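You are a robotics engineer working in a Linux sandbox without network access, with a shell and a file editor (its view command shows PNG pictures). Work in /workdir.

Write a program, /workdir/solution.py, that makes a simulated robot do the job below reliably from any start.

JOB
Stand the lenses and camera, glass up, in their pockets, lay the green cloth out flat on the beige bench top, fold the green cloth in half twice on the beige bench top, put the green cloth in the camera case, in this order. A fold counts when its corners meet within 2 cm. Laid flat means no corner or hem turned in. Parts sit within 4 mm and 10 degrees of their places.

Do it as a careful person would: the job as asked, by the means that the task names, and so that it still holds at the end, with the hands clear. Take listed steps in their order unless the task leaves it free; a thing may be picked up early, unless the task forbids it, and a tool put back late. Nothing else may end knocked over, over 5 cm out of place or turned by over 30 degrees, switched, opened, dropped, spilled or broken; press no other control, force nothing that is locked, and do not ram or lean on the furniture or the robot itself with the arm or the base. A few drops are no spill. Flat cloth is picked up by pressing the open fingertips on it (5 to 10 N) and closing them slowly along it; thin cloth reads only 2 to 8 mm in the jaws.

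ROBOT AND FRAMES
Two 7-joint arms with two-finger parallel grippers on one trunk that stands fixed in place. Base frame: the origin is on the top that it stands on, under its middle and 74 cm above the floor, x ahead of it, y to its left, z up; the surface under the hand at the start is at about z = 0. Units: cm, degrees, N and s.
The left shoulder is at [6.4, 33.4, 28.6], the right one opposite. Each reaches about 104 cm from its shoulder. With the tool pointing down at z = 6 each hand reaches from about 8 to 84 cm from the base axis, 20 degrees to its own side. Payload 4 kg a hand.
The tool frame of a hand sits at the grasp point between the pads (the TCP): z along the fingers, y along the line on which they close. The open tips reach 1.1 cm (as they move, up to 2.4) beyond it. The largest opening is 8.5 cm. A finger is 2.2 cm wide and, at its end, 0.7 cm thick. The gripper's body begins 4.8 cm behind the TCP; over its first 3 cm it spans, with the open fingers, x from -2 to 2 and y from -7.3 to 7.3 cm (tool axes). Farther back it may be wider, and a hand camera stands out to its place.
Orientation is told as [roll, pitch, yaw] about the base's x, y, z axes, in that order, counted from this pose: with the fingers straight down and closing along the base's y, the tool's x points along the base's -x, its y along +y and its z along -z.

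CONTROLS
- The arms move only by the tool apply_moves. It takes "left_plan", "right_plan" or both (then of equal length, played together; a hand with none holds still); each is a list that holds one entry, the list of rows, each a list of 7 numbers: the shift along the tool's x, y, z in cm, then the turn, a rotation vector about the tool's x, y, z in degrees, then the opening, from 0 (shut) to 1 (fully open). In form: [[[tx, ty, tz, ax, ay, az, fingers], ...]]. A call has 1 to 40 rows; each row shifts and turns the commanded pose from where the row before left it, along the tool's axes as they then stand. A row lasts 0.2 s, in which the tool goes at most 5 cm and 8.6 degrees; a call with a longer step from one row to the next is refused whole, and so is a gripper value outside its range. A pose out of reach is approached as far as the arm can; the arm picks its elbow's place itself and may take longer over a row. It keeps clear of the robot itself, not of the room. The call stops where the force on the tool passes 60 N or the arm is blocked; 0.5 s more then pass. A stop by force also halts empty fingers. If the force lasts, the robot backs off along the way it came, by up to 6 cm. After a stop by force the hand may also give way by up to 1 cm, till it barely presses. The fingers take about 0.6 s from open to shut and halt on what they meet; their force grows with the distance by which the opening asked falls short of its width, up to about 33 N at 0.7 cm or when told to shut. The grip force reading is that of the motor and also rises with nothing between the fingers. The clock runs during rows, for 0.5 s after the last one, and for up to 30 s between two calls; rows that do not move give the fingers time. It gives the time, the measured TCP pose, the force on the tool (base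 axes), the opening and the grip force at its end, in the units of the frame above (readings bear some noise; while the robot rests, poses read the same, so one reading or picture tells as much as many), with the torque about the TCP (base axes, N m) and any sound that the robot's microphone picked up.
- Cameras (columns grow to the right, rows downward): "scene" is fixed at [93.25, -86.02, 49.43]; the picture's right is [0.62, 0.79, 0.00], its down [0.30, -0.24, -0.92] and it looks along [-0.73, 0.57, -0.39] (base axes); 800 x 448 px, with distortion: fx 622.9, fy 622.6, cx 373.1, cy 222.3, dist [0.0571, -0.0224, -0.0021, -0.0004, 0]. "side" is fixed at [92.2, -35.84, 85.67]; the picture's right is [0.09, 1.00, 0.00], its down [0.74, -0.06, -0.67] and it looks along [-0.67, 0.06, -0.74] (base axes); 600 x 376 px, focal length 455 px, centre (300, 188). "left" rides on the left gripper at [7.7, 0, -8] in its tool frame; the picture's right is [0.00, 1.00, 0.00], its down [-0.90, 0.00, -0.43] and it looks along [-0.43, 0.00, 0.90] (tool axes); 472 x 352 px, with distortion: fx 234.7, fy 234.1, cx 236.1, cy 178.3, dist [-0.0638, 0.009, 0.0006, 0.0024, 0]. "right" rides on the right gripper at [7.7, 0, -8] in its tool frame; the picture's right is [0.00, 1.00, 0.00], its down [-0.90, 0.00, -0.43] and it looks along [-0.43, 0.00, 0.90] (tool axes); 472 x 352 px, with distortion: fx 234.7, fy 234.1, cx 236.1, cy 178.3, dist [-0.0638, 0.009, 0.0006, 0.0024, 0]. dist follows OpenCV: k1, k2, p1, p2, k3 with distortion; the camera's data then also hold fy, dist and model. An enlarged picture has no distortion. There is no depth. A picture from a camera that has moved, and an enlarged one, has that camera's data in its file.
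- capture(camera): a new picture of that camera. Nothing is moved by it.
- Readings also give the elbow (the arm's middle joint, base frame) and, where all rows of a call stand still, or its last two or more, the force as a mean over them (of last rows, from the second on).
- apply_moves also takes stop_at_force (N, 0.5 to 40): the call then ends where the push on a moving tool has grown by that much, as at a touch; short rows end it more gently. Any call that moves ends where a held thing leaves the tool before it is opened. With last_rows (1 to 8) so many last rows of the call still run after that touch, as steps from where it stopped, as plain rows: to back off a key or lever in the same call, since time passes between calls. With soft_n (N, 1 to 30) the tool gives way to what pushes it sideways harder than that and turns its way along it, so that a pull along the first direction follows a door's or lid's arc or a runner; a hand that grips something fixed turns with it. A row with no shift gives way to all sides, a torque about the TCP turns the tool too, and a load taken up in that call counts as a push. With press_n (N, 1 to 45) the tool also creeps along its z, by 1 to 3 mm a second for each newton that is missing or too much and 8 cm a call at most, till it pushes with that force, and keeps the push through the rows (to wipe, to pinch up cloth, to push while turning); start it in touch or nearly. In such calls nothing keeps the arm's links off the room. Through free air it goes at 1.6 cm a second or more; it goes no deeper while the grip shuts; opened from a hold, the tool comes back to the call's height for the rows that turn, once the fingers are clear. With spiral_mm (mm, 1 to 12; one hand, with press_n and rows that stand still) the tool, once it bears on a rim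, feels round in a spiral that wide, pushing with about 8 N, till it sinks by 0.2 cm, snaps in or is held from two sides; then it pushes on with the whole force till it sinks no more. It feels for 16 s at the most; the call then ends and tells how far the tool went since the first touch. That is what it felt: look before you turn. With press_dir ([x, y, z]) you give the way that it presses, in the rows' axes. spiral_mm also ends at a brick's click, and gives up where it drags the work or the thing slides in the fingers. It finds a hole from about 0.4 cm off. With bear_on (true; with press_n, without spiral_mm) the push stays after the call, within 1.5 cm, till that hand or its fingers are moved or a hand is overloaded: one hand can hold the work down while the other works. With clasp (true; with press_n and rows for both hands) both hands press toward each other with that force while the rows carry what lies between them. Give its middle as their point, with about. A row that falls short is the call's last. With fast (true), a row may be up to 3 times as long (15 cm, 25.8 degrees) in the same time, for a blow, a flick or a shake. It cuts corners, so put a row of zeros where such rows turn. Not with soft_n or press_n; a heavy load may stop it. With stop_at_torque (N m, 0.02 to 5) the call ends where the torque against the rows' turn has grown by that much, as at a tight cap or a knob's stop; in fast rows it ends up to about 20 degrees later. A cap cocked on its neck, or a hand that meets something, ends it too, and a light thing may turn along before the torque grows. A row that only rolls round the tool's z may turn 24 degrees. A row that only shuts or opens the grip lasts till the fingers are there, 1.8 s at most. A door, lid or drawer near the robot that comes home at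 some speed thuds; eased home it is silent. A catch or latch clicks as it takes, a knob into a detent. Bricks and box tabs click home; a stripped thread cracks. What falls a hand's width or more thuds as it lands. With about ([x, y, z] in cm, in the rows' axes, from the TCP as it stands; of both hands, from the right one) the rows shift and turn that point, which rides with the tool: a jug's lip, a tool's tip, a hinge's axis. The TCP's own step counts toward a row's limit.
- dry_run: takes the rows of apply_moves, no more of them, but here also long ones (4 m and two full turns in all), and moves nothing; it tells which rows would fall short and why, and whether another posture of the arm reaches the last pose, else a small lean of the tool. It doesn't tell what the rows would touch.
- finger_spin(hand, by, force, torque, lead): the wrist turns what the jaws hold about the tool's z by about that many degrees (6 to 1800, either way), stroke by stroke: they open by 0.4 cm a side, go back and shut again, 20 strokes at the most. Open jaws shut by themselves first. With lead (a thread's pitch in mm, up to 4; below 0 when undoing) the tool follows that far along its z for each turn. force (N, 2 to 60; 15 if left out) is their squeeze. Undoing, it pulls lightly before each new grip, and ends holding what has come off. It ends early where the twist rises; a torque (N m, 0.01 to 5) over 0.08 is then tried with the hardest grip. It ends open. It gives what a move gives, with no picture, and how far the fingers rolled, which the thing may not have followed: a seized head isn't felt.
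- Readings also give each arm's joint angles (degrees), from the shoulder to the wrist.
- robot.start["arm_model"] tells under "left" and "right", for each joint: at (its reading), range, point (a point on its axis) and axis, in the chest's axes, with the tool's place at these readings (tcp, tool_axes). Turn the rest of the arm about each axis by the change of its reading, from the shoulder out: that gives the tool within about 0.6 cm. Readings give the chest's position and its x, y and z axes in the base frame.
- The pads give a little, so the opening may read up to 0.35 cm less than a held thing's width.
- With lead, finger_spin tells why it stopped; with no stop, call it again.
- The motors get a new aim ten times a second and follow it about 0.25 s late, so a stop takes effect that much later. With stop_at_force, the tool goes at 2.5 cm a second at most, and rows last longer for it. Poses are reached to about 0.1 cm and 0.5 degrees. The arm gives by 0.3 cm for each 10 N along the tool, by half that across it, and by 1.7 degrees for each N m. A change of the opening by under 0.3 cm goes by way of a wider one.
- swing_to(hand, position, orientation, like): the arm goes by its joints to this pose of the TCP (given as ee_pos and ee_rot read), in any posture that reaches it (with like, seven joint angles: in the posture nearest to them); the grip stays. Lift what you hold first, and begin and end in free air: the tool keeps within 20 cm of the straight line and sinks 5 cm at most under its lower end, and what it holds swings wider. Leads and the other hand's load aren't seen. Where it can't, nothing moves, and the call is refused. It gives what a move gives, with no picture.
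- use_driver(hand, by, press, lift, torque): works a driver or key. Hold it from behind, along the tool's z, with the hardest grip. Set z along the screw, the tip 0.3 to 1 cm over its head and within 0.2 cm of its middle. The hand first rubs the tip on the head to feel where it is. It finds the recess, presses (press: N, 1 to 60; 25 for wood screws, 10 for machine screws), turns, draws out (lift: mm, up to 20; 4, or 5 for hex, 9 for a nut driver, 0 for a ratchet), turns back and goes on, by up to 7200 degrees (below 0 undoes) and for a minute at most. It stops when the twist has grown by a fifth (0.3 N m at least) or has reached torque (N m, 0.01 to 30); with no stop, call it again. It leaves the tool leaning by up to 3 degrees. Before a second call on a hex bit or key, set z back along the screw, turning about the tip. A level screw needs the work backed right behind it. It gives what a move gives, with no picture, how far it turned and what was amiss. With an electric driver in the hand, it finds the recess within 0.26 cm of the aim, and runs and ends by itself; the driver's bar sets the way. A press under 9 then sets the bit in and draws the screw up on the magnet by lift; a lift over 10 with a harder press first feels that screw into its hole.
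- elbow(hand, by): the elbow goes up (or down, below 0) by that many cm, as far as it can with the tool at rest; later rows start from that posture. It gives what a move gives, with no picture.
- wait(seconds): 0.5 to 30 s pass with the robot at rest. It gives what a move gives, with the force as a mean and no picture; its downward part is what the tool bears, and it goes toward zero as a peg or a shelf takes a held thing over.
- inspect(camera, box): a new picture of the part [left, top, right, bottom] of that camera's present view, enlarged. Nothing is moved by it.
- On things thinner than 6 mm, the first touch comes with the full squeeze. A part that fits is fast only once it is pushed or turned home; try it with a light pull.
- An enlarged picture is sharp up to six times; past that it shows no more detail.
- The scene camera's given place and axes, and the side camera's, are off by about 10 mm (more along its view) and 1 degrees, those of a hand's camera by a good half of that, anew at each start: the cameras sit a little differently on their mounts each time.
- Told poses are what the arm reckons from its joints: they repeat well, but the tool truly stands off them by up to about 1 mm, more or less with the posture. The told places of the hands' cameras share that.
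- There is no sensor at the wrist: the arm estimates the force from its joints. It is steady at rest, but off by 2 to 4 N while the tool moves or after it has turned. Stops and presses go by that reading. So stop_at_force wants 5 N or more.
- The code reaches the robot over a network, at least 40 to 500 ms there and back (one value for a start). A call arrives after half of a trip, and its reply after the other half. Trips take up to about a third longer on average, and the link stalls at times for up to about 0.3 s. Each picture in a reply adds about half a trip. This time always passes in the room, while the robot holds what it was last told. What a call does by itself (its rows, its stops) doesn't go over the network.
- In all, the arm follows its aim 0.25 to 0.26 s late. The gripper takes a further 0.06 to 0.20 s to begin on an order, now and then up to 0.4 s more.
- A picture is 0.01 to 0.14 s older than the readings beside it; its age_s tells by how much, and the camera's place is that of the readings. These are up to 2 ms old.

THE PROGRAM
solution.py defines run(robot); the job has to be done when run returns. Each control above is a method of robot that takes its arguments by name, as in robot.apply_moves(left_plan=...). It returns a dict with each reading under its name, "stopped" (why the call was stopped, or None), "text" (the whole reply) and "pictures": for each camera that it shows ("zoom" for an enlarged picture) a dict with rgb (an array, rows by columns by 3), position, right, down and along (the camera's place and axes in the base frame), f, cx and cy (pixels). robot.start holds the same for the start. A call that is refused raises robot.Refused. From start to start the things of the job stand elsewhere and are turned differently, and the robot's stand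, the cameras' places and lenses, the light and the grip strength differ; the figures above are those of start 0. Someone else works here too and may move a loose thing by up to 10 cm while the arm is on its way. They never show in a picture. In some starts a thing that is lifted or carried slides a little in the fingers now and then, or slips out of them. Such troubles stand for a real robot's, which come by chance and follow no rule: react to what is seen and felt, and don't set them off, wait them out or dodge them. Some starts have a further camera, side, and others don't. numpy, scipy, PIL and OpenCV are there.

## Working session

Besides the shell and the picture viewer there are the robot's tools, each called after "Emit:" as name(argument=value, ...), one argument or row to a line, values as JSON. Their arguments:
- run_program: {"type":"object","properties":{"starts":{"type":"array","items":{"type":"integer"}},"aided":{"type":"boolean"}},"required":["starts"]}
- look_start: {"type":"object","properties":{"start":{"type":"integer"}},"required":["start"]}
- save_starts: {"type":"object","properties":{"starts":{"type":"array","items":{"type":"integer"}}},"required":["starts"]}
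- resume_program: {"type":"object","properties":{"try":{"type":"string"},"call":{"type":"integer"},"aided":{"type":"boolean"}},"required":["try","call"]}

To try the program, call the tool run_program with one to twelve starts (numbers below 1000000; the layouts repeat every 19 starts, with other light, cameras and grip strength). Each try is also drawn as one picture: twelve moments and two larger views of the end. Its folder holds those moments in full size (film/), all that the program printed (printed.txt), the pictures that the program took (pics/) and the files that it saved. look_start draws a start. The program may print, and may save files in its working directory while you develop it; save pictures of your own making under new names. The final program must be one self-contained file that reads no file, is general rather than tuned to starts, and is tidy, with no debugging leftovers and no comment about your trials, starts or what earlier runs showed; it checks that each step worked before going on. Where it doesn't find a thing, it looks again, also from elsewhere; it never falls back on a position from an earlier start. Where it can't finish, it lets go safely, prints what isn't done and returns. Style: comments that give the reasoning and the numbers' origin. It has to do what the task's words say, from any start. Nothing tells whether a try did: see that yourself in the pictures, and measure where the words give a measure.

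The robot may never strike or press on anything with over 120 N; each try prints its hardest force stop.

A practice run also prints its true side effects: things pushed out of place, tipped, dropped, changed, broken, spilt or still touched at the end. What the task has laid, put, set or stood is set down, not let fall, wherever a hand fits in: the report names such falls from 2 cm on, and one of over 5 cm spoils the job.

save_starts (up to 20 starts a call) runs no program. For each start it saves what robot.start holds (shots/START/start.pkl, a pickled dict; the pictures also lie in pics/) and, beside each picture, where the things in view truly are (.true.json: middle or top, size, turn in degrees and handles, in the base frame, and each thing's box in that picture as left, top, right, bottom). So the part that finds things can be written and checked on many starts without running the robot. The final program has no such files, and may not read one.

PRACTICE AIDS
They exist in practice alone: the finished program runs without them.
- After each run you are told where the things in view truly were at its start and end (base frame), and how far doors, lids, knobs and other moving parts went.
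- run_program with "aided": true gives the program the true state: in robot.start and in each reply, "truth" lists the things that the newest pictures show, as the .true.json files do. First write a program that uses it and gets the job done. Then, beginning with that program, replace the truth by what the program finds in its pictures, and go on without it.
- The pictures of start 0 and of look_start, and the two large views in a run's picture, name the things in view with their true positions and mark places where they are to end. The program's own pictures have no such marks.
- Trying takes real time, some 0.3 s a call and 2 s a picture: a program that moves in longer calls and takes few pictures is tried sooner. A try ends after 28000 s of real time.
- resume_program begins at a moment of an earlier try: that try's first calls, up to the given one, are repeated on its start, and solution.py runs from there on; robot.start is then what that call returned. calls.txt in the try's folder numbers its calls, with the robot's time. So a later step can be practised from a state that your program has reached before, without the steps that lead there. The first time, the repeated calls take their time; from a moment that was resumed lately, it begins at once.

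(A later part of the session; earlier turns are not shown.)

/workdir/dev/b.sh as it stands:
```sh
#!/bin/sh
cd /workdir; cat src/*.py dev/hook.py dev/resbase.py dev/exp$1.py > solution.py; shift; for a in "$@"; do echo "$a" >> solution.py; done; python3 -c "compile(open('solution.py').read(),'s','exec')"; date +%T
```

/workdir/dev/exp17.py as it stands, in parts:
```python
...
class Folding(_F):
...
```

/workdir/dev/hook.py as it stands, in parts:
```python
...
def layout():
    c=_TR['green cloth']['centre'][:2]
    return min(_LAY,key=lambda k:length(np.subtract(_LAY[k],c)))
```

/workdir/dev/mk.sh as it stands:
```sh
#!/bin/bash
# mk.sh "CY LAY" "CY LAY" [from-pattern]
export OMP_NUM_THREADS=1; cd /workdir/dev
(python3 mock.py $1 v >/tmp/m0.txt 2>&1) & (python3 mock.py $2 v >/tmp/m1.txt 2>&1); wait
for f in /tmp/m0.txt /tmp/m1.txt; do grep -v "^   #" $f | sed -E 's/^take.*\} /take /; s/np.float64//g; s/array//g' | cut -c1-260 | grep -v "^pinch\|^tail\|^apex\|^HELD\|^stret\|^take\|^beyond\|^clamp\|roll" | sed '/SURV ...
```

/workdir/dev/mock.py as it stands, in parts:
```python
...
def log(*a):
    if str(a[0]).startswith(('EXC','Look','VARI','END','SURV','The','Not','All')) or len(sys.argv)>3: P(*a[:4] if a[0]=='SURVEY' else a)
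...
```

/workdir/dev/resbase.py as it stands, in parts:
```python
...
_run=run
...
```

```bash
cd /workdir; cat src/f_stow.py
```

```text
# ---------------------------------------------------------------- standing the parts in their pockets

Grip = collections.namedtuple("Grip", "pose width spin slant")
Shift = collections.namedtuple("Shift", "cost hand part grip opening goal goal_pose bent_back")


def follow(pose, old, new):
    """The tool pose that stands to the part new as pose stands to old."""
    if old.name == CAMERA:
        turned = new.axes @ old.axes.T
    else:  # a lens is the same all round
        turned = turn(np.cross(old.axis, new.axis), np.degrees(np.arccos(min(old.axis @ new.axis, 1))))
    return new.middle + turned @ (pose[0] - old.middle), turned @ pose[1]


def grips(part):
    """The ways to hold a part across its axis: spun about it, and slanted from it."""
    if part.name == CAMERA:
        spins = np.arange(0, 360, 90)
    else:
        spins = bearing(part.axes[2]) + np.arange(0, 360, 15)  # the first closes level
    for spin in spins:
        width = 2 * (CAMERA_HALF_LENGTH if part.name == CAMERA and spin % 180 else part.radius)
        for slant in (0, 12, -12, 24, -24, 50, 56, 62, 90, -90, 145):
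            own = turn(UP, spin) @ turn([0, 1, 0], slant) @ DOWN
            cos, sin = abs(own[2, 2]), abs(own[2, 0])
            # The axis crosses the pads at depth under the glass; the tips reach on beyond it.
            if abs(slant) < 30:  # the pads' corners stay 0.35 cm off the foam once it is seated
                beyond = 0.8
                depth = min(Case.POCKET_Z + part.height - Case.FOAM_Z - 0.35, 2.6) - beyond * cos - 1.1 * sin
            else:  # and 0.3 cm off the bench while it lies
                beyond = np.clip((part.radius - 0.3 - 1.1 * cos) / sin, 0.3, 1.0)
                depth = part.height / 2 - 0.2
            p = (part.height / 2 - depth) * UP + (beyond - tip_reach(width)) * own[:, 2]
            yield Grip((part.to_base(p), part.axes @ own), width, spin, slant)


def pose_cost(hand, pose, opening, relief, bent_back=False):
    """Small for an easy pose with room all round the hand, 100 or more for an impossible one."""
    load = strain(hand, *pose, bent_back)
    if load > 1.05:
        return 100.0
    points = posed(hand_skin(opening), pose)
    if relief.room(points, 0.2) < 0.15 or relief.cramped(points):
        return 100.0
    return (2 * load + 60 * max(load - 0.92, 0) + 4 * (relief.room(points, 0.6) < 0.15)
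            + 1.5 * (relief.room(points, 1.2) < 0.15))


class Stowing:
    """Stands the lenses and the camera in their pockets."""

    def __init__(self, scene):
        self.scene, self.rig = scene, scene.rig
        self.failures = collections.Counter()
        self.held = self.held_at = None  # the part in the fingers, and the tool's pose when it was there

    def run(self):
        scene, shift, focus = self.scene, None, None
        for _ in range(16):  # four parts, each stood up first, and as many tries again
            try:
                if focus is not None:
                    let_go(self.rig)
                if shift and (focus is not None or scene.seated(shift.part.name)):
                    scene.check_pockets(shift.hand)
                if len(scene.parts) < len(SHAPES):
                    self.search(shift.goal.middle if shift and focus is None else focus)
                focus = None
                shifts = [self.plan(part) for name, part in scene.parts.items() if not scene.seated(name)]
                if not any(shifts):
                    return
                # Far pockets first, so that nothing is carried over a filled one.
                shift = min(filter(None, shifts),
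                            key=lambda shift: shift.cost + 3 * list(SHAPES).index(shift.part.name))
                self.carry_out(shift)
            except Trouble as trouble:
                print(f"Looking again: {trouble}")
                focus = at_height(self.rig.pose(shift.hand if shift else "left")[0], 2)
                scene.parts = {name: part for name, part in scene.parts.items() if scene.seated(name)}
                if shift:
                    self.failures[shift.part.name, shift.hand, shift.grip.slant] += 1

    def search(self, focus):
        """Looks for the missing parts: round focus if given, beside the case, then farther off."""
        scene = self.scene
        spots = [scene.case.to_base([x, y, 2]) for x, y in ((4, 22), (2, 0), (0, 42), (2, -25), (-14, 15))]
        for spot in spots if focus is None else [focus, *spots]:
            hand = "left" if spot[1] > -20 else "right"
            scene.park(OTHER[hand])
            views = [scene.look_at(hand, spot, 33, 24, toward, twist)
                     for toward, twist in ((-80, 50), (180, 0), (80, -50))]
            missing = [name for name in SHAPES if name not in scene.parts]
            scene.parts.update(find_parts(missing, views, scene.case, (max(spot[0] - 26, 8), spot[1] - 20),
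                                          (58, spot[1] + 20), scene.parts.values()))
            trace("found", {name: (part.middle, round(part.tilt)) for name, part in scene.parts.items()})
            if len(scene.parts) == len(SHAPES):
                return

    def plan(self, part):
        """The best way to take a part to its pocket; failing that, to put it on a free spot in a
        handier pose; or None."""
        case, relief = self.scene.case, self.scene.relief(without=part.name)
        picks = []
        for hand, grip in itertools.product(HANDS, grips(part)):
            cost, opening = min((pose_cost(hand, grip.pose, grip.width + spare, relief) + fine, grip.width + spare)
                                for spare, fine in ((2.2, 0), (1.2, 1)))
            if cost < 100:
                cost += abs(grip.slant) / 8 + 4 * self.failures[part.name, hand, grip.slant]
                picks.append((cost, hand, grip, opening))
        picks.sort(key=lambda pick: pick[0])

        def shift(pick, spot, yaw, pitch):
            cost, hand, grip, opening = pick
            axes = turn(UP, yaw) @ turn([0, 1, 0], pitch) @ DOWN
            held = part.carried(grip.pose, (np.zeros(3), axes))
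            goal = Part(part.name, spot - UP * (skin(part.name, 0.6)[0] @ held.axes[2]).min(), held.axes)
            pose = goal.middle - held.middle, axes
            cost += pose_cost(hand, pose, grip.width + 1.2, relief, pitch > 30) + length(spot - part.middle) / 15
            # One that has to lie is handiest with its glass away from the robot.
            cost += (goal.tilt > 45) * (30 - 10 * goal.axis[0])
            return Shift(cost, hand, part, grip, opening, goal, pose, bool(pitch > 30))

        shifts = [shift(pick, case.pocket(part.name), case.pose[2] + pick[2].spin + yaw, pick[2].slant)
                  for pick in picks if abs(pick[2].slant) < 30
                  for yaw in range(0, 360, 180 if part.name == CAMERA else 20)]
        if all(option.cost >= 100 for option in shifts):
            shifts = [shift(pick, spot, easy_yaw(pick[1], spot) + yaw, pitch)
                      for spot in self.free_spots(relief) for pick in picks[:10]
                      for pitch in pick[2].slant - np.array([-90, 0, 90]) if -30 < pitch < 65
                      for yaw in ((0,) if pitch > 30 else (-90, -45, 0, 45, 90))]
        return min((option for option in shifts if option.cost < 100), key=lambda option: option.cost,
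                   default=None)

    def free_spots(self, relief):
        """Level spots in and beside the case, with room for the hand round them."""
        case = self.scene.case
        for spot in case.to_base(plane_grid((-3, -21), (13, 34), 3.0, 0).reshape(-1, 3)):
            ground = case.height(spot + circle(2.9, 0, 12))
            spot[2] = ground.max()
            if np.ptp(ground) == 0 and relief.room(spot[None], 4.6) > -1.0 and spot[0] < 50:
                yield spot

    def carry_out(self, shift):
        scene, rig, hand, goal = self.scene, self.rig, shift.hand, shift.goal
        trace("shift", goal.name, hand, shift.cost, shift.grip.slant, shift.opening, goal.middle)
        scene.park(OTHER[hand])
        self.pick_up(shift)
        del scene.parts[goal.name]
        if shift.bent_back:
            self.carry(hand, (shift.goal_pose[0], tool_axes(easy_yaw(hand, goal.middle))))
        if within(scene.case.to_own(goal.middle), *Case.FOAM):
            goal = self.insert(shift)
        else:
            self.carry(hand, shift.goal_pose)
            if self.lower(hand, goal, 0.0) > 1.0:
                raise Trouble(f"something is in the way of the {goal.name}")
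        rig.move({hand: [(*rig.pose(hand), rig.width(hand) + 1.3)]}, speed=4, rest=1)
        rig.move({hand: [raised(rig.pose(hand), 4.5)]}, speed=8)
        scene.parts[goal.name] = goal

    def load(self, hand):
        """The held part, in the base frame."""
        return self.held.carried(self.held_at, self.rig.pose(hand))

    def pick_up(self, shift):
        """Takes a last look from just above the part and grips it."""
        scene, rig, hand, part = self.scene, self.rig, shift.hand, shift.part
        scene.travel(hand, raised(shift.grip.pose, 3.0), shift.opening)
        view = rig.look(hand, box_points(part.middle, 3.2))
        seen, share = refit_part(part, view, scene.hiding(view, part), on_support(scene.case), all_round(0.35))
        trace("close", seen.middle, seen.middle - part.middle, seen.tilt, share)
        if share < 0.65 or seen.axis @ part.axis < 0.9:
            raise Trouble(f"the {part.name} isn't where it was")
        pose = follow(shift.grip.pose, part, seen)
        rig.glide({hand: [(at_height(pose[0], rig.pose(hand)[0][2] - 0.5), pose[1]), pose]},
                  speed=2.5, stop_at_force=9)
        rig.move({hand: [(*pose, shift.grip.width - 1.2)]}, speed=4, rest=2)
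        if not -0.6 < rig.width(hand) - shift.grip.width < 0.25:
            raise Trouble(f"the fingers didn't close on the {part.name}")
        self.held, self.held_at = seen, pose

    def carry(self, hand, pose):
        """Takes the held part to above a pose. Carried low, it falls little if it slips."""
        rig = self.rig
        p, axes = rig.pose(hand)
        points = np.vstack([hand_skin(round(rig.width(hand), 1)), (np.vstack(self.load(hand).bodies()) - p) @ axes])
        rig.glide({hand: low_way(hand, (p, axes), pose, points, self.scene.relief(), 1.4)}, speed=12, rest=1)
        rig.raise_elbow(hand)

    def measure_held(self, hand):
        """Finds where the part really is in the fingers. It can slide and swivel between the pads,
        mostly downward, but stays midway between them and square to them."""
        held = self.load(hand)
        view = self.rig.look(hand, box_points(held.middle, 3.2))
        across = view.tool[1][:, 1]
        level = np.cross(across, UP)

        def pads(part):
            off = part.middle - held.middle
            return [3 * off @ across, 2 * off @ level, 0.5 * off[2], 6 * part.axis @ across]

        starts = [np.r_[side * level - down * UP, swivel * across] for down in (0, 0.4, 0.8, 1.3)
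                  for side, swivel in ((0, 0), (0, -1.2), (0, 1.2), (0.4, 0), (-0.4, 0))]
        seen, share = refit_part(held, view, view.fingers(), pads, starts)
        trace("held", seen.middle, seen.middle - held.middle, seen.tilt, share)
        if share < 0.6:
            raise Trouble(f"the {held.name} has turned in the fingers")
        self.held, self.held_at = seen, view.tool

    def lower(self, hand, goal, depth):
        """Lowers the held part to goal, which lies in a hole of that depth, till it meets something.
        Gives how far (cm) it stays above."""
        rig = self.rig
        self.measure_held(hand)
        pose = follow(rig.pose(hand), self.held, goal)
        mouth = raised(pose, depth + 0.5)
        rig.glide({hand: [raised(mouth, max(rig.pose(hand)[0][2] - mouth[0][2], 0)), mouth]}, speed=6, rest=1)
        rig.move({hand: [raised(pose, -0.1)]}, speed=2, stop_at_force=9)
        if rig.width(hand) < rig.opening[hand] + 0.5:
            raise Trouble(f"the {goal.name} has slipped out")
        if depth and abs(rig.pose(hand)[0][2] - pose[0][2] - depth) < 0.4:  # it sits on the rim
            rig.move({hand: [rig.pose(hand)]}, press_n=9, spiral_mm=3, press_dir=(-pose[1][2]).tolist())
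        trace("short", rig.pose(hand)[0][2] - pose[0][2])
        return rig.pose(hand)[0][2] - pose[0][2]

    def insert(self, shift):
        """Stands the held part in its pocket. Both are measured from one posture just before, so
        that the arm's errors cancel."""
        scene, rig, hand = self.scene, self.rig, shift.hand
        planned_for = scene.case.origin, scene.case.axes

        def goal():
            return shift.goal.carried(planned_for, (scene.case.origin, scene.case.axes))

        for _ in range(3):
            self.carry(hand, follow(shift.goal_pose, shift.goal, goal()))
            case, share = fit_case([rig.look(hand)], [scene.case], [self.load(hand), *scene.parts.values()])
            trace("case near", case.pose, share)
            if share > 0.8 and length(case.pocket(shift.part.name) - scene.case.pocket(shift.part.name)) < 0.6:
                scene.follow_case(case)
                if self.lower(hand, goal(), Case.FOAM_Z - Case.POCKET_Z) < 0.6:
                    return goal()
            rig.move({hand: [raised(rig.pose(hand), 8)]}, speed=6)
            scene.measure_case(hand)
        raise Trouble(f"the {shift.part.name} doesn't go into its pocket")


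def let_go(rig):
    """Lowers whatever a hand holds till it rests, opens the hand and lifts it clear."""
    for hand in HANDS:
        p, axes = rig.pose(hand)
        if rig.width(hand) > rig.opening[hand] + 0.5:
            rig.move({hand: [(at_height(p, 2.0), axes)]}, speed=2.5, stop_at_force=7)
        if rig.opening[hand] < FULL_OPENING:
            rig.move({hand: [(*rig.pose(hand), min(rig.width(hand) + 1.5, FULL_OPENING))]}, speed=4, rest=1)
            rig.move({hand: [raised(rig.pose(hand), 8)]}, speed=10)
```

```bash
cd /workdir; diff dev/src_025/h_cloth.py src/h_cloth.py; ls runs | cut -c1-3 | uniq | tail -3; cat dev/exp17.py
```

```text
9,11c9,13
< # outline may stray from them. Corners that miss each other by the 2 cm allowed add 1 cm across
< # the fold, and leave a notch about as deep.
< LOOKS = {FLAT: (35.3, 1.0, 1.3), HALVED: ((35.6, 17.7), (1.3, 1.0), 1.3), QUARTERED: (17.9, 1.2, 1.15)}
---
> # outline may stay from their corners and stray from their lines. A tip that is turned in shows by
> # half its length. Corners that miss each other by the 2 cm allowed add 1 cm across the fold, and
> # leave a notch about as deep.
> LOOKS = {FLAT: (35.25, 1.15, 1.05, 1.35), HALVED: ((35.6, 17.7), (1.3, 1.0), 1.3, 1.3),
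>          QUARTERED: (17.9, 1.2, 1.15, 1.15)}
24c26
<     INSET, HEM_BITE, R1, SWERVE, ROUNDS = 1.8, 2.2, 3.5, -50, 24
---
>     INSET, HEM_BITE, R1, SWERVE, ROUNDS = 3.8, 2.2, 3.5, -50, 24
109c111
<         for stage, (wanted, slack, stray) in LOOKS.items():
---
>         for stage, (wanted, slack, gap, stray) in LOOKS.items():
111c113,114
<                     and np.all(abs(sides.reshape(2, 2) - wanted) < slack) and max(*gaps, outline.waviness(corners)) < stray):
---
>                     and np.all(abs(sides.reshape(2, 2) - wanted) < slack)
>                     and gaps.max() < gap and outline.waviness(corners) < stray):
211c214
<             if abs(corner[0] - goal[0]) < 0.17 * overhang:
---
>             if overhang - 0.45 < corner[0] - self.edge_x < 4.3:  # a longer one would fold in the pads
247,249c250,252
<         # In all, the left hand gives 2 cm more slack than the slide takes up.
<         fingers.carry({"left": [(fingers.tip("left") + (max(self.edge_x - 1.1 - apex.place[0], 0), 0, 0), aside)]})
<         self.take_corner(outline, apex.place, 7.5, 2.9)
---
>         # In all, the left hand gives 1.5 cm more slack than the slide takes up.
>         fingers.carry({"left": [(fingers.tip("left") + (max(self.edge_x - 1.8 - apex.place[0], 0), 0, 0), aside)]})
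>         self.take_corner(outline, apex.place, 7.5, 2.7)
261c264
<         fingers.carry({"right": [((out, y, 18), axes), ((33, y, 16), axes)]}, speed=20)
---
>         fingers.carry({"right": [((out, y, 18), axes), ((33, y, 14), axes)]}, speed=20)
263c266
<         for z in (22, 26, 29, 31):
---
>         for z in (14, 20, 24, 28, 31):
267a271,272
>             if outline.points[:, 0].max() > self.edge_x - 4:
>                 continue
273c278
<             if tail.place[0] < self.edge_x - 5 and attempt(lambda: self.take_first("left", outline, [pinch], 2), 1):
---
>             if attempt(lambda: self.take_first("left", outline, [pinch], 2), 1):
023
024
025

_G=Fingers
class Fingers(_G):
    def peek(self,hand='right',at=None):
        self.rig.look(hand,box_points(self.tip(hand)+UP if at is None else at,3.5)); cl()
    def clamp(self,edge):
        log('CLAMP',edge); cl()
        try: _G.clamp(self,edge)
        finally: self.peek()
    def turn_round(self,*a):
        Folding.last='turn'; _G.turn_round(self,*a)
def note(last,s,o):
    t=cl(); c,g=o.corners(); k=np.array(t['own_corners']); D=np.sort(length(k[:,None]-k),axis=1)
    log('SURVEY',last,'->',s,'miss %.1f'%(D[:,1].max() if last=='halve' else D.max()),'area %.0f'%o.area,'gaps',g,'sides',length(c-np.roll(c,-1,0)),'wav %.2f'%o.waviness(c),c[:,:2].round(1).tolist())
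_F=Folding
class Folding(_F):
    last='heap'; forced=False
    def hanging(self):
        f=self.fingers
        if self.last in('quarter',): log('HELD',self.last,[f.tip(h).round(2).tolist() for h in HANDS]); f.peek()
    def corner_below(self,hand):
        c=_F.corner_below(self,hand); log('corner',hand,c); cl(); return c
    def judge(self,o):
        s=_F.judge(self,o); note(self.last,s,o)
        T=_t.time()-_T0
        if self.last=='lay_again': self.forced=True
        if not self.forced and s==FLAT and self.last=='shake_out': self.forced=True; s=0; log('Looking again: FORCED')
        if T>TMAX and s<QUARTERED or s==0 and T>TMAX-600: raise SystemExit
        return s
def _w(n):
    def f(self,*a):
        Folding.last=n; return getattr(_F,n)(self,*a)
    setattr(Folding,n,f)
for n in 'shake_out lay_again halve quarter pack'.split(): _w(n)
def go(robot):
    global KEY
    for t in robot.start.get('truth',[]):
        if 'centre' in t: _TR[t['name']]=t
    KEY=layout(); Folding.INSET=(4,5.5,7)[KEY%3]; log('VARIANT',KEY,Folding.INSET)
    rig=Rig(robot); scene=Scene(rig); scene.get_bearings(); f=Folding(scene)
    f.run(); log('END',f.stage)
TMAX=2200
```

```bash
cd /workdir/dev; python3 - <<'E'
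s=open('exp17.py').read()
s='\n'.join(l for l in s.split('\n') if 'self.forced' not in l)
s=s[:s.index("    KEY=layout(); Folding.INSET")]+"    KEY=layout(); log('VARIANT',KEY); _run(robot); log('END')\nTMAX=4400\n"
open('exp18.py','w').write(s)
E
./b.sh 18; ./mk.sh "-9 2" "21 8" | grep -v "CLAMP\|BELOW\|top" | head -40; mkdir -p src_026; cp ../src/*.py src_026/
```

```text
15:04:07
SURVEY heap -> 0
  ! 42 ['shake_out', 'smooth_out', 'rel', 'release'] {'left': ((1.11), ([ 17., -26.,   3.]), ([ 80.,  45.,   0., 103.,  18.,   7.,  37.]))} gap 2.6 room 0.2 
  ! 43 ['survey', 'make_room', 'travel', 'glide'] {'left': ((1.09), ([ 17., -25.,  11.]), ([ 80.,  36.,   0., 103.,  10.,  13.,  45.]))} gap 2.6 room 8.0 
SURVEY shake_out -> 0
  ! 55 ['lay_again', 'smooth_out', 'rel', 'release'] {'left': ((1.06), ([ 18., -27.,   3.]), ([ 75.,  48.,   0., 101., -55.,   9.,  68.]))} gap 4.3 room 0.2 
  ! 56 ['survey', 'make_room', 'travel', 'glide'] {'left': ((1.04), ([ 18., -27.,  10.]), ([ 75.,  39.,   0., 102., -36.,  13.,  48.]))} gap 4.3 room 8.0 
SURVEY lay_again -> 1
SURVEY halve -> 2
SURVEY quarter -> 3
SURVEY pack -> 0

SURVEY heap -> 0
SURVEY shake_out -> 0
SURVEY lay_again -> 1
SURVEY halve -> 2
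SURVEY quarter -> 3
  ! 104 ['f', 'pack', 'rel', 'release'] {'right': ((1.03), ([31., 29., 11.]), ([ 75.,  68.,   0.,  29.,  15.,  90., -31.]))} gap 4.1 room 1.2 
  ! 106 ['see', 'look_at', 'travel', 'glide'] {'right': ((1.03), ([32., 28., 13.]), ([ 74.,  61.,   0.,  41.,  16.,  83., -41.]))} gap 4.1 room 6.5 
SURVEY pack -> 0
```

```bash
cd /workdir && wc -l solution.py src/*.py && ls runs | tail -3
```

```text
  2247 solution.py
   436 src/a_rig.py
   210 src/b_case.py
   259 src/c_parts.py
   135 src/d_clothsee.py
   200 src/e_scene.py
   258 src/f_stow.py
   206 src/g_pinch.py
   398 src/h_cloth.py
    25 src/i_main.py
  4374 total
025_start178
025_start179
025_start180
```

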